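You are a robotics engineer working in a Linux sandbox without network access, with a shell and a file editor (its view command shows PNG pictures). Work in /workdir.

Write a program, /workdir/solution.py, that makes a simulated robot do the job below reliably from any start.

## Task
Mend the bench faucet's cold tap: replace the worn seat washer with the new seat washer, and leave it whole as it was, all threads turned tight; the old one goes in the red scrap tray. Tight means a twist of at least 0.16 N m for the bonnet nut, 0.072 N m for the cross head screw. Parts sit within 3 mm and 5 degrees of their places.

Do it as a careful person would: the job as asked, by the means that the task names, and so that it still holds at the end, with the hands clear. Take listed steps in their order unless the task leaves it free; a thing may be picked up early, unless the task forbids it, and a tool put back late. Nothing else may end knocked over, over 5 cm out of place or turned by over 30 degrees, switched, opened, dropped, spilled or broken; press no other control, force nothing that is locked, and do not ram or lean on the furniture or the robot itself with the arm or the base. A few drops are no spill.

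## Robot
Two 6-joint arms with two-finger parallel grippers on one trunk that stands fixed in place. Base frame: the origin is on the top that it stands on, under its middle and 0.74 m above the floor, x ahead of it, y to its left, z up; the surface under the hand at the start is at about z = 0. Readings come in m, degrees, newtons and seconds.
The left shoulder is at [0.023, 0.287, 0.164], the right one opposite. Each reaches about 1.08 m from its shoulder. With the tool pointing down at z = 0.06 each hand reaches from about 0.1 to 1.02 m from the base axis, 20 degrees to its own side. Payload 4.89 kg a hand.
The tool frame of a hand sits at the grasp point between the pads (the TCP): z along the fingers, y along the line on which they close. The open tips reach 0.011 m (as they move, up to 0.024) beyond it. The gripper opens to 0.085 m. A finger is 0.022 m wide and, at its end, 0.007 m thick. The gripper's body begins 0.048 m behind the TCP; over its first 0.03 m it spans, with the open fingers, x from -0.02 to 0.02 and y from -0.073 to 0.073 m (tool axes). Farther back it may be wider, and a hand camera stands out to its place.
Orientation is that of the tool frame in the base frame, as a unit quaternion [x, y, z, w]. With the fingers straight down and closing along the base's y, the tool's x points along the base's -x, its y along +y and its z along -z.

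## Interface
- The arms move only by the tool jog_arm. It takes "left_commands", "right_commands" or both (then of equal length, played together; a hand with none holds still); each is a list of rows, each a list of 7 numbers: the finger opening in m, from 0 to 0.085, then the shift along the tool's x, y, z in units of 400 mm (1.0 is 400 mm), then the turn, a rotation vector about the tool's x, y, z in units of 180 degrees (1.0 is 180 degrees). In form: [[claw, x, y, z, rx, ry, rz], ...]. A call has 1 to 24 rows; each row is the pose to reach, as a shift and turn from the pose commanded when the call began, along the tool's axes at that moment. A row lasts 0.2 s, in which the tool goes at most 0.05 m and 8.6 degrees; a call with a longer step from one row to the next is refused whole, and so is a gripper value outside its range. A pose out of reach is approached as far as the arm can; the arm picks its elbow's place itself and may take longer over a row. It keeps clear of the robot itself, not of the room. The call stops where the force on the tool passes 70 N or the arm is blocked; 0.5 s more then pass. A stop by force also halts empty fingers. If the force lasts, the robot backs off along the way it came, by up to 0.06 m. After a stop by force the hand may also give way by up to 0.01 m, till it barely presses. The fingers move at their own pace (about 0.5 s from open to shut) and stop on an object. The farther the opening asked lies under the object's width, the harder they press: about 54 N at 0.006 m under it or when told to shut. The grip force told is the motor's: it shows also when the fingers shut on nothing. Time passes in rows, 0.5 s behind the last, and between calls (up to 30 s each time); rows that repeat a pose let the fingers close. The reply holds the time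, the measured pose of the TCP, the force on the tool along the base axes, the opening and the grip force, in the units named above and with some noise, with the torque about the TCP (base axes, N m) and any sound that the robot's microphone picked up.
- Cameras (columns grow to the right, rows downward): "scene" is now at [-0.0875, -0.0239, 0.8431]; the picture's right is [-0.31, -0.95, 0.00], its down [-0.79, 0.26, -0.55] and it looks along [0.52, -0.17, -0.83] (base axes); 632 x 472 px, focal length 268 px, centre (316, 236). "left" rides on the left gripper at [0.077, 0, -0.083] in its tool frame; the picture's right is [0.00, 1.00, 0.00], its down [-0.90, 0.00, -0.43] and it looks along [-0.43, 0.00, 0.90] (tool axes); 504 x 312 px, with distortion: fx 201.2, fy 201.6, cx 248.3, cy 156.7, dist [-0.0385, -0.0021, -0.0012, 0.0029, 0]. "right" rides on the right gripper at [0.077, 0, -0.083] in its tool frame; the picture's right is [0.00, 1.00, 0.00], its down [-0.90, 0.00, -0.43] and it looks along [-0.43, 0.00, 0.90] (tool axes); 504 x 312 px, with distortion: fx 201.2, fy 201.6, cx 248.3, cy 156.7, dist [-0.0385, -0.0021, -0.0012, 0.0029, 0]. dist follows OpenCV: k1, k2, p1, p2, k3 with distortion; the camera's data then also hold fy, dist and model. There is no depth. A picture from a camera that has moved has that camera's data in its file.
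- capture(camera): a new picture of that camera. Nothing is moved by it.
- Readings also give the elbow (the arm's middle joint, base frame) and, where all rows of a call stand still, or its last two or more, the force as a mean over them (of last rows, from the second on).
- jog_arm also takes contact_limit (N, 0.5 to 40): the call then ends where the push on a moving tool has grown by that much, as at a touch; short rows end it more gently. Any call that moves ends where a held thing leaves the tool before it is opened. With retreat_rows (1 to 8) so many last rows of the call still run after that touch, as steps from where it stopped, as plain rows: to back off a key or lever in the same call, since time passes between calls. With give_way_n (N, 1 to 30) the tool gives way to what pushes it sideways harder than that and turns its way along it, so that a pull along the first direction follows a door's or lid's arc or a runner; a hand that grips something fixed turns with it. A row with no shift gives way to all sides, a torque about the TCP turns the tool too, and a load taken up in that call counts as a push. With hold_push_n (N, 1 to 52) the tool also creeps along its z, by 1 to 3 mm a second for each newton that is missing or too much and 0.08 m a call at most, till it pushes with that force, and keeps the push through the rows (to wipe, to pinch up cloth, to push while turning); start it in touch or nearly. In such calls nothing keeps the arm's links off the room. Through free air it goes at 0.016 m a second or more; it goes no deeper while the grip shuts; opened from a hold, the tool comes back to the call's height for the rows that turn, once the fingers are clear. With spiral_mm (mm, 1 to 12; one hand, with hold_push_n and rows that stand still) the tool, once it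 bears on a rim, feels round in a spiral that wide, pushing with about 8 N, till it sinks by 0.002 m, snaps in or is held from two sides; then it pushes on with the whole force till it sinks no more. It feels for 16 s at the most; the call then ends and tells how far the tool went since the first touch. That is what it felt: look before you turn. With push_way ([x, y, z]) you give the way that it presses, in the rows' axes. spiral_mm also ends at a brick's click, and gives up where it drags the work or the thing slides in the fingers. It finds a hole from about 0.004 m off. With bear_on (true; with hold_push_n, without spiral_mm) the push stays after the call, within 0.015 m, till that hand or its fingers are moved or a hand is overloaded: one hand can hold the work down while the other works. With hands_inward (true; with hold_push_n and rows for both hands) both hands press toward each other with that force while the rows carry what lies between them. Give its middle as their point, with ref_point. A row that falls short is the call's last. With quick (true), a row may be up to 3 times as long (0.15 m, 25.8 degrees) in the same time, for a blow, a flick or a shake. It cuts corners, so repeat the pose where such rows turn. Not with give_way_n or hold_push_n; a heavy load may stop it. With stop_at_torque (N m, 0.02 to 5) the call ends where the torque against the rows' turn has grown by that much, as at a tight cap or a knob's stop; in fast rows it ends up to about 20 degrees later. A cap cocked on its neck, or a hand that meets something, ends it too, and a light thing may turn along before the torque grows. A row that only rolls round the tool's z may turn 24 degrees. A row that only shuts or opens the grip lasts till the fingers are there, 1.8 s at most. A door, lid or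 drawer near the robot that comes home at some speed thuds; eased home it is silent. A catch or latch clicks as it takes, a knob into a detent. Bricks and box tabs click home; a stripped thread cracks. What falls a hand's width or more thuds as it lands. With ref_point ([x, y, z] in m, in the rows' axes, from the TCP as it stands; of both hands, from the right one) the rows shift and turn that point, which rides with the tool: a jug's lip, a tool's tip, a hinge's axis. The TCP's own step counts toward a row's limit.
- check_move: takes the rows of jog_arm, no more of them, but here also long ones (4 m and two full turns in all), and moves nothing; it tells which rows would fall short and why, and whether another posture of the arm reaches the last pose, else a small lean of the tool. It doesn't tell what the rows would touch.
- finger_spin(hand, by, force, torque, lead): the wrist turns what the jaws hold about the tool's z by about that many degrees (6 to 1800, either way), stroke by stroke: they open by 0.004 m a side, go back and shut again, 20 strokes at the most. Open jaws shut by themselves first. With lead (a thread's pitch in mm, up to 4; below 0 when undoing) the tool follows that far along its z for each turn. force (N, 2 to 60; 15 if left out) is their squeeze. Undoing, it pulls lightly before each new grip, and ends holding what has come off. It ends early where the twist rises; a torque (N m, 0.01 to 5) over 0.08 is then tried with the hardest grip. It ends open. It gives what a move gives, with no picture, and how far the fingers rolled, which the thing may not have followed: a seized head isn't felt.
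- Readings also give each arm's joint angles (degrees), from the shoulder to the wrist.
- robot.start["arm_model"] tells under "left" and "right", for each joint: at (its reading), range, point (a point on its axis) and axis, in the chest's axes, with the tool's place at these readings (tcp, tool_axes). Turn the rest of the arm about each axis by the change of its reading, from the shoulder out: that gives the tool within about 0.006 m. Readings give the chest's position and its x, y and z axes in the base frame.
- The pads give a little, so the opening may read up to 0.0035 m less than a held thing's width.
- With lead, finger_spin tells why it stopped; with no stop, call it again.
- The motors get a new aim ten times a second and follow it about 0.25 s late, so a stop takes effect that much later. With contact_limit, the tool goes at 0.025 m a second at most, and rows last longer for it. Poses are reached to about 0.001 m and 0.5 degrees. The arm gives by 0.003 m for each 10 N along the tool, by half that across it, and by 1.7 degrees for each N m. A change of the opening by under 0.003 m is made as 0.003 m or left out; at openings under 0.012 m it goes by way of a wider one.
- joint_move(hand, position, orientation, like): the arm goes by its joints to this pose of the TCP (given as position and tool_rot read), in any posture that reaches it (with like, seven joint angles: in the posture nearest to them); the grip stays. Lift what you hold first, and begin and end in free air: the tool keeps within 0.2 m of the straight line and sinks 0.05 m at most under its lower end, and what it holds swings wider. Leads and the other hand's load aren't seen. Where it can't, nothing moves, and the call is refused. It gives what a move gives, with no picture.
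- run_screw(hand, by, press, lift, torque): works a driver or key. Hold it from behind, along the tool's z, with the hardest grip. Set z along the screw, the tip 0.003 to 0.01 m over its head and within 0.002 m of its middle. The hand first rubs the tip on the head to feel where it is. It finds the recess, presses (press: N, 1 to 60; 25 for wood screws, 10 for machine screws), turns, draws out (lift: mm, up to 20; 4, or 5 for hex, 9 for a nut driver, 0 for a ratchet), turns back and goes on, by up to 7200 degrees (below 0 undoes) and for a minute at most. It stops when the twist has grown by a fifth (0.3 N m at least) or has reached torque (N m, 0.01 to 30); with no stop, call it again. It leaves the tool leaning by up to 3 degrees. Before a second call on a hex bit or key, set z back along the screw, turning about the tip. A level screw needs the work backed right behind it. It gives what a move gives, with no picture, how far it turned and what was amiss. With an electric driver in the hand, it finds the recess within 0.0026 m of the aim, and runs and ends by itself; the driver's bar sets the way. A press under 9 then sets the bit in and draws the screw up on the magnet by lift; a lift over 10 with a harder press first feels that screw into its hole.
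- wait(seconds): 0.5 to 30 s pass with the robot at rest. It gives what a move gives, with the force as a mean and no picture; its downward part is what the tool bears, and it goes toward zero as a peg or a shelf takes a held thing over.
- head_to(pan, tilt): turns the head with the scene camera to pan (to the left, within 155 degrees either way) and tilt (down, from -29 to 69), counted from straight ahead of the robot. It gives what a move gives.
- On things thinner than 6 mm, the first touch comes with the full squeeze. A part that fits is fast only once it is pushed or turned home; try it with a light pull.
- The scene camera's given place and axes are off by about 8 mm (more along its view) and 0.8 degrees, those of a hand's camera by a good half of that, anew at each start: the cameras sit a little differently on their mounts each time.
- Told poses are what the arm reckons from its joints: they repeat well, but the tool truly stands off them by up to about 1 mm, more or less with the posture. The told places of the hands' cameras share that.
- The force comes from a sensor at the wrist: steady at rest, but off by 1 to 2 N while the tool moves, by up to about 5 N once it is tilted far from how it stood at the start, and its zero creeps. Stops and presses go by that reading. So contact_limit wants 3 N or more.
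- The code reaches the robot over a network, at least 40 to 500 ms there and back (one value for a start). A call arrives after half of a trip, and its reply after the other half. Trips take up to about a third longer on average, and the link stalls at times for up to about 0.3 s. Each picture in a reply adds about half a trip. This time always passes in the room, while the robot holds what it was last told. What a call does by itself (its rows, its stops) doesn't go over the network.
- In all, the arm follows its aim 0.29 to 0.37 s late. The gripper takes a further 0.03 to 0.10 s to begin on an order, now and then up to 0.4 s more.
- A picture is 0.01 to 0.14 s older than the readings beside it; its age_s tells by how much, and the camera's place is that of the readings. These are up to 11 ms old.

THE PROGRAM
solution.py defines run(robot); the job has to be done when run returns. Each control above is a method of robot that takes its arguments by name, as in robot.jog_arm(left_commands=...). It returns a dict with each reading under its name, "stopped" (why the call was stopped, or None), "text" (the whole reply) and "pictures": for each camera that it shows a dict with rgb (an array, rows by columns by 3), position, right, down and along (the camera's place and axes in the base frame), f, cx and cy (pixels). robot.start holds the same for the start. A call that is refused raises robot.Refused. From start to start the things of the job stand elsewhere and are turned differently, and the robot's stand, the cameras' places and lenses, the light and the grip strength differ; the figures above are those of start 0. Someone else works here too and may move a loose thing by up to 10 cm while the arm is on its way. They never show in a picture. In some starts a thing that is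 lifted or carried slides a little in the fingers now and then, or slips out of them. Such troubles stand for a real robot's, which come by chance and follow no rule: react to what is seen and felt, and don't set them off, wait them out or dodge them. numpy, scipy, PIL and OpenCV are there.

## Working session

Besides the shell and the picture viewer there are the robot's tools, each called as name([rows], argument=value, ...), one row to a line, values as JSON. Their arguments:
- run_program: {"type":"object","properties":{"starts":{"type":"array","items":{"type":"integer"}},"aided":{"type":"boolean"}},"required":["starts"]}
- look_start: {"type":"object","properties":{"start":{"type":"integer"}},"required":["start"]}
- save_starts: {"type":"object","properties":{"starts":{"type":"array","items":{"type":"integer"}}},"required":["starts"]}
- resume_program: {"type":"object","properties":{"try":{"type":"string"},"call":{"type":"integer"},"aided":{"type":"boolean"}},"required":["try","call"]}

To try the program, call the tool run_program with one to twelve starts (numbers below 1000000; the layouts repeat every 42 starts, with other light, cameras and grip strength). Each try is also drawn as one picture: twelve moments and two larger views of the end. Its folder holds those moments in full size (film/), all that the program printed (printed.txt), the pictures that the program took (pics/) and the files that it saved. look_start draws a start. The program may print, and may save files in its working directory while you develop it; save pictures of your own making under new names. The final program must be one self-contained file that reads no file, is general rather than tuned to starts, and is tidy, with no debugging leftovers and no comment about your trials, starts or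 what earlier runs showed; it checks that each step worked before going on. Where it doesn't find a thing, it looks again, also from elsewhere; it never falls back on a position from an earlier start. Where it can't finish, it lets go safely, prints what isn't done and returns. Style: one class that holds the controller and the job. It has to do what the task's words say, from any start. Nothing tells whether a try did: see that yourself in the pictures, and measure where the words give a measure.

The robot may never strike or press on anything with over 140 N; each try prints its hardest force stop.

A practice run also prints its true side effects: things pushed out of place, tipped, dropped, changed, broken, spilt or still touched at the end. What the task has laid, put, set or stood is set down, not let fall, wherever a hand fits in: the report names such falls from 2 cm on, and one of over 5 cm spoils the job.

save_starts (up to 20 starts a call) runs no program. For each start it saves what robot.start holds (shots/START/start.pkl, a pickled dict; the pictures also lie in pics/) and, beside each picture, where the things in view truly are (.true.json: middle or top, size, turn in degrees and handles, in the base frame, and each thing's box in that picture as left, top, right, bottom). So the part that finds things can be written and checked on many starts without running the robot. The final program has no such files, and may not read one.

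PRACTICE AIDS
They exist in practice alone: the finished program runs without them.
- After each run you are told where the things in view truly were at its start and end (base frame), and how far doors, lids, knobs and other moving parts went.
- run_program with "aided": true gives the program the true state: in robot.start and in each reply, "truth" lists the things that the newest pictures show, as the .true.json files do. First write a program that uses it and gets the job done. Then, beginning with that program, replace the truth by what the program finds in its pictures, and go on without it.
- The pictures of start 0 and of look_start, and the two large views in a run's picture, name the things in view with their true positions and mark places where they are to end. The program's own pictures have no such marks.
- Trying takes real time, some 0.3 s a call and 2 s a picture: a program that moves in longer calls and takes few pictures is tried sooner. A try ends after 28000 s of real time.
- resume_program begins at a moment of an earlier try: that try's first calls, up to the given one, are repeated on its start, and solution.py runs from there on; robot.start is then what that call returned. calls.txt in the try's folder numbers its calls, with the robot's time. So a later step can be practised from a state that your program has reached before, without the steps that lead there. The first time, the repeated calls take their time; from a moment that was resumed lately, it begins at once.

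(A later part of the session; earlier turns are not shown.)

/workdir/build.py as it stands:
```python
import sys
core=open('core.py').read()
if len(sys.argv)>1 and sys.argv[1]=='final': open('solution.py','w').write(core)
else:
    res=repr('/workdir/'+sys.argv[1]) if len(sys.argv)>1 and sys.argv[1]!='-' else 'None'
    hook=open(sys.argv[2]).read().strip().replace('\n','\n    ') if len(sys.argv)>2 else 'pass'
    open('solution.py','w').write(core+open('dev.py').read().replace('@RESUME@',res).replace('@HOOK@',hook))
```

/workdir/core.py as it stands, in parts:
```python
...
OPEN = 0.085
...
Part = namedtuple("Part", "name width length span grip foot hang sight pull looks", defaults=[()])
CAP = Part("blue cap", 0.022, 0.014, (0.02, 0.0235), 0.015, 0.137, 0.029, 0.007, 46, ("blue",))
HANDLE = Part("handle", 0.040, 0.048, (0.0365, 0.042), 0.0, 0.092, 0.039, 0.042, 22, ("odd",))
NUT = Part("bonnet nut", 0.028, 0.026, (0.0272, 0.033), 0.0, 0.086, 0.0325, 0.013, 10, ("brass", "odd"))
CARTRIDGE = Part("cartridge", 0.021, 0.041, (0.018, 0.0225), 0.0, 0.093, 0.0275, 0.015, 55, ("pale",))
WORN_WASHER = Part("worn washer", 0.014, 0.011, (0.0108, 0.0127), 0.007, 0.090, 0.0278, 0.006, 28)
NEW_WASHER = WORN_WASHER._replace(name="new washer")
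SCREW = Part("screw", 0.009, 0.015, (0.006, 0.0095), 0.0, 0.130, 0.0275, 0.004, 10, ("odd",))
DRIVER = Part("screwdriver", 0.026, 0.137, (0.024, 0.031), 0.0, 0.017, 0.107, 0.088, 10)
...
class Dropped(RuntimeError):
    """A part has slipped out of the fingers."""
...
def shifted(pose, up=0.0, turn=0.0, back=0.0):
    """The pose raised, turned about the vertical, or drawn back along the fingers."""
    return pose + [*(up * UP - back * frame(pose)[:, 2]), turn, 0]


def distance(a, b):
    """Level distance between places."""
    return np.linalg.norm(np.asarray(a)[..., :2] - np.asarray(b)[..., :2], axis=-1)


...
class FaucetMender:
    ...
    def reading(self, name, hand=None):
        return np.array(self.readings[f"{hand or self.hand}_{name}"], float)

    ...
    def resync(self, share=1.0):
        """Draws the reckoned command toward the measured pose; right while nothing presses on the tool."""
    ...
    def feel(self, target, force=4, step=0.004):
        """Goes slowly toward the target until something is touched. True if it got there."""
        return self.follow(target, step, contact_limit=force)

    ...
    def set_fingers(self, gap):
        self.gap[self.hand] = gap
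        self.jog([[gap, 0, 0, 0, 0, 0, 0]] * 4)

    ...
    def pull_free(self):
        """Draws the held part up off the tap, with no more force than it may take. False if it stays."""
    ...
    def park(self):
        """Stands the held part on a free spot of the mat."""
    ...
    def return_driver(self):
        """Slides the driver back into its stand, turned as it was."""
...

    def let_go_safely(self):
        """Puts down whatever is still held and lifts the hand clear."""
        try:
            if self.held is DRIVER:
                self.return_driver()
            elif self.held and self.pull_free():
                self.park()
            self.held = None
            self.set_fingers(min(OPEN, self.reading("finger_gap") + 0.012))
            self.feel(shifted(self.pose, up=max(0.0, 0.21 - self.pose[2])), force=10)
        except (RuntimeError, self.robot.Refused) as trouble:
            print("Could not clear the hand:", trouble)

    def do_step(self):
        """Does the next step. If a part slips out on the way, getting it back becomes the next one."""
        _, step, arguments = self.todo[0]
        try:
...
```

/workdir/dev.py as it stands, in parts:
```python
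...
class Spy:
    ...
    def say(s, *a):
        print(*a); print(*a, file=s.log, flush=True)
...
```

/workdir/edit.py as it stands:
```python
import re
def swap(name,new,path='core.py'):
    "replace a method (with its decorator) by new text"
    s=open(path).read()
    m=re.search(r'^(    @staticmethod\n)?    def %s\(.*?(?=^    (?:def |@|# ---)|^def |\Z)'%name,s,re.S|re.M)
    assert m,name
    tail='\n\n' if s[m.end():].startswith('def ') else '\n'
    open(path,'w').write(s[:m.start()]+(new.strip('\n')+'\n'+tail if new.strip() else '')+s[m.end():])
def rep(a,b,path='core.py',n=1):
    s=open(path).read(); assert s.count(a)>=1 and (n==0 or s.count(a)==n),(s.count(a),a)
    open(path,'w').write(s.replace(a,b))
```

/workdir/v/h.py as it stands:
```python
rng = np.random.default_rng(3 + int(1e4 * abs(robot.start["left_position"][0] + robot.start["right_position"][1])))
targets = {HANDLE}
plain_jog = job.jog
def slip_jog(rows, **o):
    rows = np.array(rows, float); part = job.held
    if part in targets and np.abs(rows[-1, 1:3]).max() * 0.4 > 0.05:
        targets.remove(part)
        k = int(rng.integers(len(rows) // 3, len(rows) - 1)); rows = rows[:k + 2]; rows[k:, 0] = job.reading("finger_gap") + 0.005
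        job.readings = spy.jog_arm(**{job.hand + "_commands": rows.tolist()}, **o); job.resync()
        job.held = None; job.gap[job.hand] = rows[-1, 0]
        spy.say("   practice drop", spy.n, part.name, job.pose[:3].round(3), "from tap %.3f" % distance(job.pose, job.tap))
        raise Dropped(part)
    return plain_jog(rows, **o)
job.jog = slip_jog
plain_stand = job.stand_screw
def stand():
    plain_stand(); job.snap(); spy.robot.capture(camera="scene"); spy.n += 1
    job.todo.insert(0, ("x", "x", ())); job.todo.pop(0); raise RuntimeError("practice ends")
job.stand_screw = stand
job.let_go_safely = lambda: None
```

```bash
cd /workdir && cat > v/e6.py <<'EOF'
import sys; sys.path.insert(0,'.')
from edit import *
rep('SCREW = Part("screw", 0.009, 0.015, (0.006, 0.0095), 0.0, 0.130, 0.0275,','SCREW = Part("screw", 0.009, 0.015, (0.007, 0.0095), 0.005, 0.130, 0.026,')
swap('let_go_safely','''
    def let_go_safely(self):
        """Puts whatever is still held away, or else straight down, and lifts the hand clear."""
        with suppress(RuntimeError, self.robot.Refused):
            if self.held is DRIVER:
                self.return_driver()
            elif self.held and self.pull_free():
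                self.park()
        with suppress(RuntimeError, self.robot.Refused):
            if self.held:
                self.feel(shifted(self.pose, up=-self.pose[2]))
        with suppress(RuntimeError, self.robot.Refused):
            self.held = None
            self.set_fingers(min(OPEN, self.reading("finger_gap") + 0.012))
            self.feel(shifted(self.pose, back=max(0.0, 0.21 - self.pose[2])), force=10)
''')
EOF
python v/e6.py; cat > hook_slip.py <<'EOF'
rng = np.random.default_rng(SEED + int(1e4 * abs(robot.start["left_position"][0] + robot.start["right_position"][1])))
pool = [CAP, NUT, CARTRIDGE, CAP, NUT, CARTRIDGE, NEW_WASHER, WORN_WASHER, HANDLE]
targets = {pool[k] for k in rng.choice(len(pool), 2, replace=False)}
plain_jog = job.jog
def slip_jog(rows, **o):
    rows = np.array(rows, float); part = job.held
    if part in targets and np.abs(rows[-1, 1:3]).max() * 0.4 > 0.05 and rng.random() < (0.6 if part is not WORN_WASHER else 1):
        targets.remove(part)
        k = int(rng.integers(len(rows) - 1)); rows = rows[:k + 2]; rows[k:, 0] = job.reading("finger_gap") + 0.005
        job.readings = spy.jog_arm(**{job.hand + "_commands": rows.tolist()}, **o); job.resync()
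        job.held = None; job.gap[job.hand] = rows[-1, 0]
        spy.say("   practice drop", spy.n, part.name, job.pose[:3].round(3), "from tap %.3f" % distance(job.pose, job.tap))
        raise Dropped(part)
    return plain_jog(rows, **o)
job.jog = slip_jog
EOF
sed 's/SEED/7/' hook_slip.py > v/h.py; python build.py - v/h.py
```

```text
(no output)
```

run_program(starts=[6,7,8,9,10,11,12,13,14,16,18,20], aided=true)

```text
start 6: the program ran to its end; ended at 208 s after 144 calls; force stops 1, the hardest at 98 N; side effects: none; picture: runs/059_start6/film.png
truly, at the start (base frame, m): bench faucet middle [0.266, 0.115, 0.077], turned -56.0 degrees; fluted cold handle middle [0.319, 0.089, 0.116], turned -56.0 degrees; blue button cap middle [0.319, 0.089, 0.144], turned -56.0 degrees; scrap top [0.318, -0.134, 0.004], turned -96.0 degrees; short cross screwdriver middle [0.423, 0.468, 0.086], turned -90.0 degrees; faucet leaflet middle [0.624, 0.096, 0.133], turned -90.0 degrees; red scrap tray middle [0.318, -0.134, 0.011], turned -96.0 degrees; faucet parts board middle [0.362, 0.487, 0.03], turned -90.0 degrees
truly, at the end (base frame, m): bench faucet middle [0.266, 0.12, 0.077], turned -58.0 degrees; new seat washer middle [0.234, 0.066, 0.008], turned -34.0 degrees; fluted cold handle middle [0.318, 0.092, 0.116], turned -58.0 degrees; scrap top [0.318, -0.134, 0.004], turned -96.0 degrees; red scrap tray middle [0.318, -0.134, 0.011], turned -96.0 degrees; faucet leaflet middle [0.624, 0.096, 0.133], turned -90.0 degrees
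   !! 141 stopped in row 5 (left hand): the force on the tool passed its limit at 98 N (the readings are from after the stop); the commanded pose is now the measured one
Stopped: the left arm was stopped: stopped in row 5 (left hand): the force on the tool passed its limit at 98 N (the readings are from after the stop); the commanded pose is now the measured one. Not done: lay the new washer ready; find the cold tap's axis; take off the cap; undo the screw and take off the handle; take off the bonnet nut; pull the cartridge; take out the worn washer; put the worn washer in the scrap tray; fit the new washer; fit the cartridge; fit and tighten the bonnet nut; fit the handle; see the screw into the handle; tighten the screw; fit the cap; clear the hand.

start 7: the program ran to its end; ended at 1784 s after 1088 calls; force stops 0; side effects: none; picture: runs/059_start7/film.png
truly, at the start (base frame, m): bench faucet middle [0.289, -0.122, 0.077], turned -63.0 degrees; new seat washer middle [0.218, 0.09, 0.015], turned 100.0 degrees; fluted cold handle middle [0.338, -0.154, 0.116], turned -63.0 degrees; blue button cap middle [0.338, -0.154, 0.144], turned -63.0 degrees; scrap top [0.339, -0.388, 0.004], turned -73.0 degrees; red shop towel middle [0.323, -0.674, 0.018], its own corners [[0.279, -0.665, 0.001], [0.243, -0.732, 0.015], [0.362, -0.822, 0.003], [0.341, -0.547, 0.001]], 33% lying open; red scrap tray middle [0.339, -0.388, 0.011], turned -73.0 degrees; faucet leaflet middle [0.61, -0.012, 0.133], turned -85.0 degrees; short cross screwdriver middle [0.358, 0.215, 0.086], turned -81.0 degrees
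truly, at the end (base frame, m): bench faucet middle [0.289, -0.122, 0.077], turned -64.0 degrees; new seat washer middle [0.337, -0.155, 0.096], turned 83.0 degrees; fluted cold handle middle [0.337, -0.155, 0.116], turned -36.0 degrees; blue button cap middle [0.337, -0.155, 0.144], turned -63.0 degrees; worn seat washer middle [0.338, -0.388, 0.01], turned -22.0 degrees; scrap top [0.339, -0.388, 0.004], turned -73.0 degrees; red scrap tray middle [0.339, -0.388, 0.011], turned -73.0 degrees
   practice drop 308 cartridge [ 0.461 -0.38   0.213] from tap 0.257
   practice drop 443 bonnet nut [ 0.337 -0.154  0.217] from tap 0.001
The cold tap has its new washer and is whole again.

start 8: the program ran to its end; ended at 1536 s after 924 calls; force stops 0; side effects: none; picture: runs/059_start8/film.png
truly, at the start (base frame, m): bench faucet middle [0.376, -0.038, 0.077], turned -76.0 degrees; fluted cold handle middle [0.416, -0.08, 0.116], turned -76.0 degrees; blue button cap middle [0.416, -0.08, 0.144], turned -76.0 degrees; scrap top [0.338, -0.338, 0.004], turned -113.0 degrees; short cross screwdriver middle [0.376, 0.261, 0.086], turned -94.0 degrees; red scrap tray middle [0.338, -0.338, 0.011], turned -113.0 degrees; faucet leaflet middle [0.625, -0.075, 0.133], turned -90.0 degrees; red shop towel middle [0.323, -0.624, 0.018], its own corners [[0.279, -0.615, 0.001], [0.243, -0.682, 0.015], [0.362, -0.772, 0.003], [0.341, -0.497, 0.001]], 33% lying open
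truly, at the end (base frame, m): bench faucet middle [0.376, -0.038, 0.077], turned -76.0 degrees; fluted cold handle middle [0.417, -0.08, 0.116], turned -74.0 degrees; blue button cap middle [0.283, -0.152, 0.011], turned -136.0 degrees; worn seat washer middle [0.368, -0.31, 0.01], turned -57.0 degrees; scrap top [0.338, -0.338, 0.004], turned -113.0 degrees; red scrap tray middle [0.338, -0.338, 0.011], turned -113.0 degrees; faucet leaflet middle [0.625, -0.075, 0.133], turned -90.0 degrees; red shop towel middle [0.323, -0.624, 0.018], its own corners [[0.279, -0.615, 0.001], [0.243, -0.682, 0.015], [0.362, -0.772, 0.003], [0.341, -0.497, 0.001]], 33% lying open; short cross screwdriver middle [0.375, 0.261, 0.086], turned -95.0 degrees
   practice drop 101 blue cap [ 0.42  -0.23   0.214] from tap 0.150
Stopped: the left arm has no clear way. Not done: fit the cap; clear the hand.
   !! 924 left hand out of reach, approached as far as the arm can: row 8 (row 8: joint 3 at its end (1 is at the shoulder); short by 0.004 m and 0.0 degrees)

start 9: the program ran to its end; ended at 1155 s after 624 calls; force stops 0; side effects: none; picture: runs/059_start9/film.png
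truly, at the start (base frame, m): bench faucet middle [0.189, -0.094, 0.077], turned -103.0 degrees; new seat washer middle [0.171, 0.141, 0.015], turned 90.0 degrees; fluted cold handle middle [0.206, -0.15, 0.116], turned -103.0 degrees; blue button cap middle [0.206, -0.15, 0.144], turned -103.0 degrees; scrap top [0.259, -0.427, 0.004], turned -53.0 degrees; faucet leaflet middle [0.548, 0.014, 0.133], turned -90.0 degrees; short cross screwdriver middle [0.315, 0.206, 0.086], turned -97.0 degrees
truly, at the end (base frame, m): bench faucet middle [0.189, -0.094, 0.077], turned -103.0 degrees; new seat washer middle [0.206, -0.15, 0.096], turned 167.0 degrees; fluted cold handle middle [0.206, -0.149, 0.116], turned -103.0 degrees; blue button cap middle [0.206, -0.149, 0.144], turned -103.0 degrees; worn seat washer middle [0.26, -0.421, 0.01], turned 178.0 degrees; scrap top [0.26, -0.427, 0.004], turned -53.0 degrees; red scrap tray middle [0.26, -0.427, 0.011], turned -53.0 degrees
The cold tap has its new washer and is whole again.

start 10: the program ran to its end; ended at 1671 s after 952 calls; force stops 0; side effects: none; picture: runs/059_start10/film.png
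truly, at the start (base frame, m): bench faucet middle [0.238, 0.141, 0.077], turned -54.0 degrees; new seat washer middle [0.205, 0.394, 0.015], turned 97.0 degrees; fluted cold handle middle [0.291, 0.117, 0.116], turned -54.0 degrees; blue button cap middle [0.291, 0.117, 0.144], turned -54.0 degrees; scrap top [0.306, -0.132, 0.004], turned -63.0 degrees; short cross screwdriver middle [0.368, 0.48, 0.086], turned -74.0 degrees; faucet leaflet middle [0.623, 0.133, 0.133], turned -88.0 degrees; faucet parts board middle [0.304, 0.482, 0.03], turned -74.0 degrees; red scrap tray middle [0.306, -0.132, 0.011], turned -63.0 degrees
truly, at the end (base frame, m): bench faucet middle [0.238, 0.141, 0.077], turned -54.0 degrees; fluted cold handle middle [0.291, 0.117, 0.116], turned -53.0 degrees; blue button cap middle [0.291, 0.117, 0.144], turned -53.0 degrees; bonnet nut middle [0.291, 0.117, 0.099], turned 149.0 degrees; worn seat washer middle [0.306, -0.131, 0.01], turned -53.0 degrees; scrap top [0.306, -0.132, 0.004], turned -63.0 degrees; short cross screwdriver middle [0.367, 0.482, 0.086], turned -73.0 degrees; faucet leaflet middle [0.623, 0.133, 0.133], turned -88.0 degrees
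   practice drop 302 cartridge [0.44  0.05  0.212] from tap 0.163
   practice drop 457 bonnet nut [0.291 0.116 0.218] from tap 0.000
The cold tap has its new washer and is whole again.

start 11: the program ran to its end; ended at 1545 s after 837 calls; force stops 0; side effects: none; picture: runs/059_start11/film.png
truly, at the start (base frame, m): bench faucet middle [0.205, -0.166, 0.077], turned -78.0 degrees; fluted cold handle middle [0.244, -0.21, 0.116], turned -78.0 degrees; blue button cap middle [0.244, -0.21, 0.144], turned -78.0 degrees; scrap top [0.244, -0.456, 0.004], turned -108.0 degrees; faucet leaflet middle [0.515, -0.215, 0.133], turned -90.0 degrees; short cross screwdriver middle [0.324, 0.135, 0.086], turned -90.0 degrees; red scrap tray middle [0.244, -0.456, 0.011], turned -108.0 degrees; red shop towel middle [0.223, -0.724, 0.018], its own corners [[0.179, -0.715, 0.001], [0.144, -0.782, 0.015], [0.262, -0.872, 0.003], [0.241, -0.597, 0.001]], 33% lying open
truly, at the end (base frame, m): bench faucet middle [0.205, -0.167, 0.077], turned -78.0 degrees; new seat washer middle [0.244, -0.211, 0.096], turned -80.0 degrees; fluted cold handle middle [0.243, -0.21, 0.116], turned -75.0 degrees; blue button cap middle [0.243, -0.21, 0.144], turned -78.0 degrees; worn seat washer middle [0.26, -0.461, 0.01], turned 168.0 degrees; scrap top [0.244, -0.456, 0.004], turned -108.0 degrees; faucet leaflet middle [0.515, -0.215, 0.133], turned -90.0 degrees
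   practice drop 286 bonnet nut [ 0.384 -0.483  0.218] from tap 0.307
The cold tap has its new washer and is whole again.

start 12: the program ran to its end; ended at 1928 s after 1079 calls; force stops 0; side effects: none; picture: runs/059_start12/film.png
truly, at the start (base frame, m): bench faucet middle [0.26, 0.065, 0.077], turned -61.0 degrees; fluted cold handle middle [0.31, 0.034, 0.116], turned -61.0 degrees; blue button cap middle [0.31, 0.034, 0.144], turned -61.0 degrees; scrap top [0.298, -0.24, 0.004], turned -69.0 degrees; short cross screwdriver middle [0.396, 0.371, 0.086], turned -85.0 degrees; faucet leaflet middle [0.623, 0.051, 0.133], turned -91.0 degrees; red scrap tray middle [0.298, -0.24, 0.011], turned -69.0 degrees; faucet parts board middle [0.333, 0.385, 0.03], turned -85.0 degrees
truly, at the end (base frame, m): 
   practice drop 50 new washer [0.43  0.1   0.213] from tap 0.138
   practice drop 526 bonnet nut [0.39  0.17  0.218] from tap 0.158
Stopped: the bonnet nut can't be gripped. Not done: pick up the bonnet nut, which has slipped out; pull the cartridge; take out the worn washer; put the worn washer in the scrap tray; fit the new washer; fit the cartridge; fit and tighten the bonnet nut; fit the handle; see the screw into the handle; tighten the screw; fit the cap; clear the hand.

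start 13: the program ran to its end; ended at 1886 s after 991 calls; force stops 1, the hardest at 75 N; side effects: none; picture: runs/059_start13/film.png
truly, at the start (base frame, m): bench faucet middle [0.272, -0.155, 0.077], turned -109.0 degrees; fluted cold handle middle [0.282, -0.212, 0.116], turned -109.0 degrees; blue button cap middle [0.282, -0.212, 0.144], turned -109.0 degrees; faucet leaflet middle [0.629, -0.217, 0.133], turned -89.0 degrees; short cross screwdriver middle [0.409, 0.19, 0.086], turned -86.0 degrees; red shop towel middle [0.323, -0.724, 0.018], its own corners [[0.279, -0.715, 0.001], [0.244, -0.782, 0.015], [0.362, -0.872, 0.003], [0.341, -0.597, 0.001]], 33% lying open
truly, at the end (base frame, m): bench faucet middle [0.271, -0.155, 0.077], turned -109.0 degrees; new seat washer middle [0.282, -0.212, 0.096], turned -129.0 degrees; fluted cold handle middle [0.282, -0.212, 0.116], turned -107.0 degrees; blue button cap middle [0.281, -0.213, 0.147], turned 150.0 degrees; scrap top [0.325, -0.439, 0.004], turned -102.0 degrees; red scrap tray middle [0.325, -0.439, 0.011], turned -102.0 degrees; faucet leaflet middle [0.629, -0.217, 0.133], turned -89.0 degrees; short cross screwdriver middle [0.409, 0.191, 0.086], turned -86.0 degrees
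   practice drop 109 blue cap [ 0.15  -0.161  0.214] from tap 0.142
   practice drop 326 bonnet nut [ 0.45  -0.35   0.218] from tap 0.218
   !! 989 stopped in row 14 (right hand): the force on the tool passed its limit at 75 N (the readings are from after the stop); the commanded pose is now the measured one
Stopped: the right arm was stopped: stopped in row 14 (right hand): the force on the tool passed its limit at 75 N (the readings are from after the stop); the commanded pose is now the measured one. Not done: fit the cap; clear the hand.

start 14: the program ran to its end; ended at 1704 s after 1035 calls; force stops 0; side effects: none; picture: runs/059_start14/film.png
truly, at the start (base frame, m): bench faucet middle [0.348, -0.039, 0.077], turned -70.0 degrees; fluted cold handle middle [0.393, -0.077, 0.116], turned -70.0 degrees; blue button cap middle [0.393, -0.077, 0.144], turned -70.0 degrees; scrap top [0.298, -0.352, 0.004], turned -124.0 degrees; short cross screwdriver middle [0.369, 0.241, 0.086], turned -96.0 degrees; faucet leaflet middle [0.621, -0.025, 0.133], turned -90.0 degrees; red scrap tray middle [0.298, -0.352, 0.011], turned -124.0 degrees; faucet parts board middle [0.31, 0.267, 0.03], turned -96.0 degrees
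truly, at the end (base frame, m): bench faucet middle [0.348, -0.039, 0.077], turned -70.0 degrees; fluted cold handle middle [0.393, -0.077, 0.116], turned 177.0 degrees; blue button cap middle [0.393, -0.077, 0.144], turned -71.0 degrees; worn seat washer middle [0.324, -0.337, 0.01], turned 42.0 degrees; scrap top [0.29, -0.357, 0.004], turned -123.0 degrees; short cross screwdriver middle [0.368, 0.24, 0.086], turned -96.0 degrees; faucet parts board middle [0.308, 0.267, 0.03], turned -96.0 degrees; red shop towel middle [0.323, -0.624, 0.018], its own corners [[0.279, -0.615, 0.001], [0.243, -0.682, 0.015], [0.362, -0.772, 0.003], [0.341, -0.497, 0.001]], 33% lying open
   practice drop 273 bonnet nut [ 0.251 -0.092  0.218] from tap 0.143
   practice drop 496 cartridge [ 0.392 -0.076  0.212] from tap 0.001
The cold tap has its new washer and is whole again.

start 16: the program ran to its end; ended at 1478 s after 862 calls; force stops 0; side effects: bf washer worn was dropped, not set down; picture: runs/059_start16/film.png
truly, at the start (base frame, m): bench faucet middle [0.341, -0.088, 0.077], turned -96.0 degrees; fluted cold handle middle [0.364, -0.142, 0.116], turned -96.0 degrees; blue button cap middle [0.364, -0.142, 0.144], turned -96.0 degrees; scrap top [0.287, -0.431, 0.004], turned -102.0 degrees; faucet leaflet middle [0.571, -0.166, 0.133], turned -90.0 degrees; short cross screwdriver middle [0.365, 0.199, 0.086], turned -84.0 degrees
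truly, at the end (base frame, m): bench faucet middle [0.34, -0.088, 0.077], turned -96.0 degrees; new seat washer middle [0.363, -0.142, 0.096], turned 72.0 degrees; fluted cold handle middle [0.364, -0.142, 0.116], turned -93.0 degrees; blue button cap middle [0.364, -0.142, 0.144], turned -96.0 degrees; worn seat washer middle [0.29, -0.417, 0.01], turned 22.0 degrees; scrap top [0.293, -0.426, 0.004], turned -102.0 degrees; faucet leaflet middle [0.571, -0.166, 0.133], turned -90.0 degrees; red scrap tray middle [0.293, -0.426, 0.011], turned -102.0 degrees
   practice drop 328 worn washer [ 0.289 -0.426  0.214] from tap 0.294
The cold tap has its new washer and is whole again.

start 18: the program ran to its end; ended at 1013 s after 580 calls; force stops 0; side effects: bf washer worn was dropped, not set down; picture: runs/059_start18/film.png
truly, at the start (base frame, m): bench faucet middle [0.288, -0.182, 0.077], turned -124.0 degrees; fluted cold handle middle [0.283, -0.24, 0.116], turned -124.0 degrees; blue button cap middle [0.283, -0.24, 0.144], turned -124.0 degrees; scrap top [0.345, -0.46, 0.004], turned -91.0 degrees; faucet leaflet middle [0.625, -0.16, 0.133], turned -90.0 degrees; short cross screwdriver middle [0.347, 0.126, 0.086], turned -101.0 degrees; red shop towel middle [0.323, -0.724, 0.018], its own corners [[0.279, -0.715, 0.001], [0.244, -0.782, 0.015], [0.362, -0.872, 0.003], [0.341, -0.597, 0.001]], 33% lying open; red scrap tray middle [0.345, -0.46, 0.011], turned -91.0 degrees; faucet parts board middle [0.291, 0.157, 0.03], turned -101.0 degrees
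truly, at the end (base frame, m): bench faucet middle [0.288, -0.182, 0.077], turned -124.0 degrees; new seat washer middle [0.4, -0.31, 0.006], turned 68.0 degrees; fluted cold handle middle [0.45, -0.241, 0.024], turned -123.0 degrees; blue button cap middle [0.162, -0.159, 0.007], turned -129.0 degrees; cold stem cartridge middle [0.46, -0.431, 0.021], turned -124.0 degrees; bonnet nut middle [0.151, -0.08, 0.013], turned -5.0 degrees; scrap top [0.345, -0.46, 0.004], turned -91.0 degrees
   practice drop 104 blue cap [ 0.16  -0.16   0.214] from tap 0.147
   practice drop 391 worn washer [ 0.312 -0.346  0.213] from tap 0.110
Stopped: the worn washer is not to be seen. Not done: pick up the worn washer, which has slipped out; put the worn washer in the scrap tray; fit the new washer; fit the cartridge; fit and tighten the bonnet nut; fit the handle; see the screw into the handle; tighten the screw; fit the cap; clear the hand.

start 20: the program ran to its end; ended at 1178 s after 686 calls; force stops 0; side effects: none; picture: runs/059_start20/film.png
truly, at the start (base frame, m): bench faucet middle [0.371, -0.133, 0.077], turned -86.0 degrees; fluted cold handle middle [0.404, -0.181, 0.116], turned -86.0 degrees; blue button cap middle [0.404, -0.181, 0.144], turned -86.0 degrees; scrap top [0.329, -0.427, 0.004], turned -99.0 degrees; short cross screwdriver middle [0.41, 0.143, 0.086], turned -92.0 degrees; faucet leaflet middle [0.632, -0.15, 0.133], turned -90.0 degrees; red shop towel middle [0.323, -0.724, 0.018], its own corners [[0.279, -0.715, 0.001], [0.244, -0.782, 0.015], [0.362, -0.872, 0.003], [0.341, -0.597, 0.001]], 33% lying open; faucet parts board middle [0.349, 0.164, 0.03], turned -92.0 degrees
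truly, at the end (base frame, m): 
   practice drop 635 blue cap [ 0.403 -0.181  0.214] from tap 0.000
Stopped: the blue cap is not to be seen. Not done: pick up the blue cap, which has slipped out; fit the cap; clear the hand.
```

```bash
cd /workdir && grep -v "look_round" runs/059_start6/x_log.txt | cut -c1-185 | tail -118
```

```text
  1    2.4 r   340.2  -250.0  399.6    0.0  11.9 F   0.7   0.4  -0.2 Tz  0.01 g 85.3  0N move<survey  
  2    5.2 l   339.9   250.3  400.3    0.1  11.9 F   0.8   0.8   0.5 Tz  0.01 g 85.3  0N move<survey  
  3 capture snap<survey
  4    6.8 r   340.1  -250.2  400.3    0.0  11.9 F   0.5   0.3   0.2 Tz  0.00 g 85.3  0N move<travel<hand_over<survey  
  5   10.4 r   400.0  -720.3  399.4  -45.0   0.1 F   0.0   0.4   0.3 Tz  0.01 g 85.3  0N move<hand_over<survey  
  6   11.7 l   340.4   249.6  400.2    0.1  11.9 F   0.8   1.2   0.7 Tz  0.03 g 85.3  0N move<hand_over<survey  
  7 capture snap<survey
   ~find_part new washer [0.2305 0.331  0.    ] angle 0 n=149 err 6.0 true [0.231, 0.325, 0.006] tilt 0 yaw 6.0
== call 7 t 12 done: survey the bench worker left tap-true [-3.2  2.8]
 33   52.8 l   243.6   323.4  209.7  -30.0  15.1 F   0.7   0.2   0.3 Tz  0.01 g 85.3  0N move<travel<grip_loose<take_loose<lay_ready  
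 34   54.8 l   243.0   323.1   86.5  -29.9  15.1 F   0.6   0.1   1.0 Tz  0.02 g 85.3  0N move<travel<grip_loose<take_loose<lay_ready  
 35 capture snap<look_closely<grip_loose<take_loose<lay_ready
   ~find_part new washer [0.2324 0.328  0.    ] angle 0 n=764 err 3.3 true [0.231, 0.325, 0.006] tilt 0 yaw 6.0
 37   57.7 l   243.0   323.2   86.6  -29.9  15.1 F   0.8   0.5   0.9 Tz  0.03 g 29.2  0N set_fingers<open_for<shut_at<grip_loose<take_loose<lay_ready  
 38   59.1 l   244.3   321.3   81.0  -29.9  15.1 F   0.4   0.6   1.0 Tz  0.02 g 29.2  0N move<settle<shut_at<grip_loose<take_loose<lay_ready  
 39   63.0 l   231.8   327.9   28.1  -29.9  15.1 F   0.6   0.2   0.2 Tz  0.02 g 29.2  0N feel<shut_at<grip_loose<take_loose<lay_ready  
 40   64.9 l   231.9   327.9   28.2  -29.9  15.1 F   0.8  -0.1   0.9 Tz  0.00 g 12.0 21N set_fingers<close_on<shut_at<grip_loose<take_loose<lay_ready  
 41   66.8 l   234.8   326.1   46.4  -29.9  15.1 F   0.4  -0.1   0.1 Tz -0.02 g 12.0 21N move<shift_loose<take_loose<lay_ready  
   ~held 41 new seat washer [-6.1 -0.  21.6] tilt 0 
 44   68.8 l   245.6   320.2   94.1  -29.9  15.1 F   0.5   0.6   0.2 Tz  0.01 g 12.0 22N move<travel<set_down<shift_loose<take_loose<lay_ready  
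 45   70.6 l   245.1   319.9  213.0  -29.9  15.1 F   0.0   0.3   0.1 Tz -0.01 g 12.0 21N move<travel<set_down<shift_loose<take_loose<lay_ready  
 46   73.5 l   219.1   -10.5  213.4  -29.9  15.1 F   0.4   0.6   0.3 Tz  0.01 g 12.0 21N move<travel<set_down<shift_loose<take_loose<lay_ready  
 47   75.4 l   219.3   -10.4   54.6  -29.9  14.9 F   0.4   0.3   0.7 Tz  0.02 g 12.0 21N move<travel<set_down<shift_loose<take_loose<lay_ready  
 48   79.5 l   219.5   -10.4   28.1  -29.9  14.9 F   0.7  -0.1   1.1 Tz  0.01 g 12.0 21N feel<set_down<shift_loose<take_loose<lay_ready  STOP
 49   81.4 l   219.5   -10.4   28.1  -29.9  14.9 F   0.5   0.2   0.4 Tz  0.02 g 29.2  0N set_fingers<open_for<set_down<shift_loose<take_loose<lay_rea  
 50   83.3 l   219.4   -10.4   78.1  -29.9  14.9 F   0.1   0.4   0.2 Tz  0.00 g 29.2  0N move<set_down<shift_loose<take_loose<lay_ready  
 53   85.4 l   230.5   -16.8  126.9  -29.9  15.1 F   0.4   0.4   0.0 Tz -0.01 g 85.3  0N move<travel<grip_loose<take_loose<lay_ready  
 54   87.2 l   230.9   -17.3  209.6  -29.9  15.1 F  -0.1   0.4  -0.5 Tz -0.01 g 85.3  0N move<travel<grip_loose<take_loose<lay_ready  
 55   89.7 l   220.2   -10.5  209.2   20.0  -0.1 F   0.3  -0.2   0.1 Tz  0.00 g 85.3  0N move<travel<grip_loose<take_loose<lay_ready  
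 56   91.6 l   220.1    -9.6   85.6   20.0  -0.0 F   0.1   0.4   0.7 Tz  0.00 g 85.3  0N move<travel<grip_loose<take_loose<lay_ready  
 57 capture snap<look_closely<grip_loose<take_loose<lay_ready
   ~find_part new washer [ 0.2201 -0.0095  0.    ] angle 0 n=0 err 1.5 true [0.22, -0.011, 0.006] tilt 0 yaw 5.0
 59   94.5 l   220.1    -9.6   85.8   20.0  -0.0 F   0.0  -0.1   1.5 Tz  0.00 g 28.8  0N set_fingers<open_for<shut_at<grip_loose<take_loose<lay_ready  
 60   95.8 l   220.1    -9.7   80.5   20.0  -0.0 F  -0.3  -0.1   0.4 Tz  0.00 g 28.8  0N move<settle<shut_at<grip_loose<take_loose<lay_ready  
 61   99.8 l   220.0    -9.5   26.3   20.0  -0.0 F  -0.3   0.6   0.5 Tz  0.01 g 28.8  0N feel<shut_at<grip_loose<take_loose<lay_ready  
   ~moved 61 new seat washer [0.22, -0.011, 0.006] -> [0.234, 0.066, 0.008] yaw 5.0 -34.0 tilt 58
 62  101.7 l   220.0    -9.5   26.3   20.0  -0.0 F  -0.4   0.4   0.5 Tz  0.01 g  8.0  0N set_fingers<close_on<shut_at<grip_loose<take_loose<lay_ready  
 63  103.7 l   220.0    -9.5   26.3   20.0  -0.0 F  -0.5   0.5   0.7 Tz  0.01 g 28.8  0N set_fingers<open_for<shut_at<grip_loose<take_loose<lay_ready  
 64  105.6 l   220.1    -9.6   81.6   20.0  -0.0 F  -0.2   0.2  -0.5 Tz  0.00 g 28.8  0N move<shut_at<grip_loose<take_loose<lay_ready  
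 66  108.1 l   220.1    -9.5   81.2  100.0  -0.1 F   0.5   0.3   0.0 Tz -0.01 g 85.3  0N roll<turn_to<travel<grip_loose<take_loose<lay_ready  
 67  109.4 l   220.0    -9.4   85.8  100.0  -0.1 F  -0.5   0.4   0.3 Tz -0.02 g 85.3  0N move<travel<grip_loose<take_loose<lay_ready  
 68 capture snap<look_closely<grip_loose<take_loose<lay_ready
   ~find_part new washer [0.2355 0.0682 0.    ] angle 0 n=0 err 2.7 true [0.234, 0.066, 0.008] tilt 58 yaw -34.0
 72  112.8 l   219.9    -9.4  209.8  100.0  -0.1 F  -0.2   0.8  -0.1 Tz -0.02 g 85.3  0N move<travel<grip_loose<take_loose<lay_ready  
 73  115.5 l   218.6    54.5  209.2   40.0 -14.9 F  -0.4  -1.3  -0.5 Tz  0.04 g 85.3  0N move<travel<grip_loose<take_loose<lay_ready  
 74  117.4 l   219.0    54.2   85.9   40.1 -14.9 F  -0.5  -0.9  -0.1 Tz  0.03 g 85.3  0N move<travel<grip_loose<take_loose<lay_ready  
 75 capture snap<look_closely<grip_loose<take_loose<lay_ready
   ~find_part new washer None true [0.234, 0.066, 0.008] tilt 58 yaw -34.0
 78  119.8 l   208.5    45.3  134.5   40.0 -15.0 F   0.0  -0.5  -0.3 Tz  0.00 g 85.3  0N move<travel<look_out<search<search_part<grip_loose<take_loos  
 79  121.4 l   208.4    46.0  209.3   40.0 -15.0 F  -0.7  -0.8  -0.5 Tz  0.00 g 85.3  0N move<travel<look_out<search<search_part<grip_loose<take_loos  
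 80  123.9 l   300.2    50.3  400.6   -0.1  11.8 F  -0.4   0.6  -0.4 Tz  0.01 g 85.3  0N move<travel<look_out<search<search_part<grip_loose<take_loos  
 81 capture snap<look_out<search<search_part<grip_loose<take_loose<lay_r
   ~find_part new washer [0.2359 0.0693 0.    ] angle 0 n=0 err 3.8 true [0.234, 0.066, 0.008] tilt 58 yaw -34.0
 84  128.6 l   235.8    47.0  209.6   89.8 -15.0 F  -0.1  -0.2   0.6 Tz -0.01 g 85.3  0N move<travel<grip_loose<take_loose<lay_ready  
 85  130.5 l   235.5    47.2   85.4   89.8 -15.0 F  -0.1   0.4   0.6 Tz -0.01 g 85.3  0N move<travel<grip_loose<take_loose<lay_ready  
 86 capture snap<look_closely<grip_loose<take_loose<lay_ready
   ~find_part new washer [0.2374 0.0684 0.    ] angle 0 n=0 err 4.1 true [0.234, 0.066, 0.008] tilt 58 yaw -34.0
 90  133.4 l   235.2    34.6  134.1   89.7 -15.0 F  -0.3   0.0  -0.5 Tz -0.03 g 85.3  0N move<travel<grip_loose<take_loose<lay_ready  
 91  134.9 l   236.5    33.9  210.1   90.2 -15.1 F  -0.5  -0.4  -0.2 Tz -0.02 g 85.3  0N move<travel<grip_loose<take_loose<lay_ready  
 92  136.6 l   236.2    62.0  209.5   80.0   0.1 F  -0.3  -0.2   0.8 Tz -0.01 g 85.3  0N move<travel<grip_loose<take_loose<lay_ready  
 93  138.6 l   236.1    61.9   86.2   80.2   0.1 F  -0.2   0.2   0.4 Tz  0.01 g 85.3  0N move<travel<grip_loose<take_loose<lay_ready  
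 94 capture snap<look_closely<grip_loose<take_loose<lay_ready
   ~find_part new washer [0.2367 0.0684 0.    ] angle 0 n=0 err 3.5 true [0.234, 0.066, 0.008] tilt 58 yaw -34.0
 96  141.5 l   236.1    61.9   86.4   80.2   0.1 F  -0.1   0.2   0.8 Tz  0.01 g 29.6  0N set_fingers<open_for<shut_at<grip_loose<take_loose<lay_ready  
 97  142.8 l   235.4    61.1   80.7   80.2   0.1 F  -0.5   0.1   1.0 Tz  0.01 g 29.6  0N move<settle<shut_at<grip_loose<take_loose<lay_ready  
 98  146.1 l   235.9    61.3   40.1   80.1   0.0 F  -0.9   0.4   1.3 Tz  0.01 g 29.2  0N feel<shut_at<grip_loose<take_loose<lay_ready  STOP
 99  147.8 l   235.9    61.3   40.3   80.0  -0.0 F  -0.5  -0.1   1.0 Tz -0.01 g 29.6  0N set_fingers<open_for<shut_at<grip_loose<take_loose<lay_ready  
100  149.8 l   235.6    61.5   95.4   80.0  -0.2 F   0.3   0.1  -0.4 Tz -0.01 g 29.6  0N move<shut_at<grip_loose<take_loose<lay_ready  
102  152.1 l   232.7    57.8   95.5   21.2  -0.5 F -11.0 -15.3  -0.2 Tz  1.04 g 84.0  0N roll<turn_to<travel<grip_loose<take_loose<lay_ready  
   ~moved 102 bench faucet [0.266, 0.115, 0.077] -> [0.267, 0.117, 0.077] yaw -56.0 -57.0 tilt 0
103  153.5 l   230.9    59.1   91.8   20.2  -0.7 F  -1.0 -28.2  11.2 Tz  0.44 g 84.0  0N move<travel<grip_loose<take_loose<lay_ready  
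104 capture snap<look_closely<grip_loose<take_loose<lay_ready
   ~find_part new washer None true [0.234, 0.066, 0.008] tilt 58 yaw -34.0
107  156.3 l   230.4    67.4  208.3   20.0   0.3 F   0.1  -0.1  -0.1 Tz -0.01 g 85.3  0N move<travel<look_out<search<search_part<grip_loose<take_loos  
   ~moved 107 bench faucet [0.267, 0.117, 0.077] -> [0.266, 0.12, 0.077] yaw -57.0 -58.0 tilt 0
108  159.0 l   341.3   253.7  396.8   -0.2  12.2 F   0.3   0.6   0.5 Tz  0.00 g 85.3  0N move<travel<look_out<search<search_part<grip_loose<take_loos  
109 capture snap<look_out<search<search_part<grip_loose<take_loose<lay_r
   ~find_part new washer None true [0.234, 0.066, 0.008] tilt 58 yaw -34.0
112  161.6 l   401.2   202.6  397.4   -0.2  12.2 F  -0.3   0.8   0.0 Tz  0.01 g 85.3  0N move<travel<look_out<search<search_part<grip_loose<take_loos  
113 capture snap<look_out<search<search_part<grip_loose<take_loose<lay_r
   ~find_part new washer None true [0.234, 0.066, 0.008] tilt 58 yaw -34.0
116  165.5 l   359.6  -148.4  399.8   -0.2  12.1 F   1.1   0.4   0.5 Tz  0.00 g 85.3  0N move<travel<look_out<search<search_part<grip_loose<take_loos  
117 capture snap<look_out<search<search_part<grip_loose<take_loose<lay_r
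   ~find_part new washer [0.2355 0.0694 0.    ] angle 0 n=0 err 3.8 true [0.234, 0.066, 0.008] tilt 58 yaw -34.0
120  170.2 l   235.4    66.2  209.1   90.0   0.1 F   0.3  -0.4   0.3 Tz  0.00 g 85.3  0N move<travel<grip_loose<take_loose<lay_ready  
121  172.2 l   234.8    64.2   86.8   89.2  -0.4 F  -5.2  -6.3   5.9 Tz -0.43 g 85.3  0N move<travel<grip_loose<take_loose<lay_ready  
122 capture snap<look_closely<grip_loose<take_loose<lay_ready
   ~find_part new washer [0.2364 0.0681 0.    ] angle 0 n=0 err 3.2 true [0.234, 0.066, 0.008] tilt 58 yaw -34.0
126  175.4 l   236.3    66.1  208.8   90.0   0.2 F   0.4  -0.1  -0.6 Tz -0.02 g 85.3  0N move<travel<grip_loose<take_loose<lay_ready  
127  177.0 l   237.7    46.6  209.3   90.0 -14.9 F  -0.1   0.6   0.1 Tz -0.01 g 85.3  0N move<travel<grip_loose<take_loose<lay_ready  
128  178.9 l   236.5    46.7   85.2   90.1 -14.9 F  -0.4  -0.2   0.6 Tz -0.02 g 85.3  0N move<travel<grip_loose<take_loose<lay_ready  
129 capture snap<look_closely<grip_loose<take_loose<lay_ready
   ~find_part new washer [0.2367 0.0682 0.    ] angle 0 n=0 err 3.5 true [0.234, 0.066, 0.008] tilt 58 yaw -34.0
131  181.8 l   236.5    46.8   85.3   90.0 -14.9 F  -0.2  -0.2   0.9 Tz -0.01 g 29.2  0N set_fingers<open_for<shut_at<grip_loose<take_loose<lay_ready  
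132  183.1 l   237.3    47.7   81.3   90.0 -14.9 F  -0.4   0.0   0.5 Tz -0.01 g 29.2  0N move<settle<shut_at<grip_loose<take_loose<lay_ready  
133  186.7 l   235.9    59.9   36.4   90.0 -15.0 F  -0.7  -0.8   0.2 Tz -0.03 g 29.2  0N feel<shut_at<grip_loose<take_loose<lay_ready  STOP
134  188.4 l   236.0    59.8   36.7   90.0 -14.9 F  -0.3  -0.5   0.6 Tz -0.01 g 29.2  0N set_fingers<open_for<shut_at<grip_loose<take_loose<lay_ready  
135  190.3 l   236.6    45.8   90.1   90.1 -15.0 F  -0.1  -0.2  -0.2 Tz -0.02 g 29.2  0N move<shut_at<grip_loose<take_loose<lay_ready  
138  192.5 l   236.3    33.2  138.7   90.1 -15.0 F   0.1  -0.2  -0.5 Tz -0.02 g 85.3  0N move<travel<grip_loose<take_loose<lay_ready  
139  194.0 l   236.8    32.8  209.4   90.1 -15.0 F  -0.1  -0.2  -0.6 Tz -0.02 g 85.3  0N move<travel<grip_loose<take_loose<lay_ready  
140  196.9 l   230.6    65.7  209.7   20.1   0.2 F  -0.1  -0.3   0.1 Tz -0.02 g 85.3  0N move<travel<grip_loose<take_loose<lay_ready  
141  198.7 l   232.0    63.6  106.9   20.3   0.1 F  -0.9  -1.3   1.8 Tz  0.07 g 85.3  0N move<travel<grip_loose<take_loose<lay_ready  STOP
   !! 141 stopped in row 5 (left hand): the force on the tool passed its limit at 98 N (the readings are from after the stop); the commanded pose is now the measured one
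142  200.4 l   232.1    63.5  107.2   20.3   0.1 F  -0.5  -0.7   0.9 Tz  0.03 g 85.3  0N set_fingers<let_go_safely  
143  204.2 l   231.9    63.7  162.7   20.1   0.1 F   0.2   0.6  -0.3 Tz -0.01 g 85.3  0N feel<let_go_safely  
144  207.7 l   231.8    63.9  209.7   20.1   0.1 F   0.3   0.3  -0.2 Tz -0.02 g 85.3  0N feel<let_go_safely  
```

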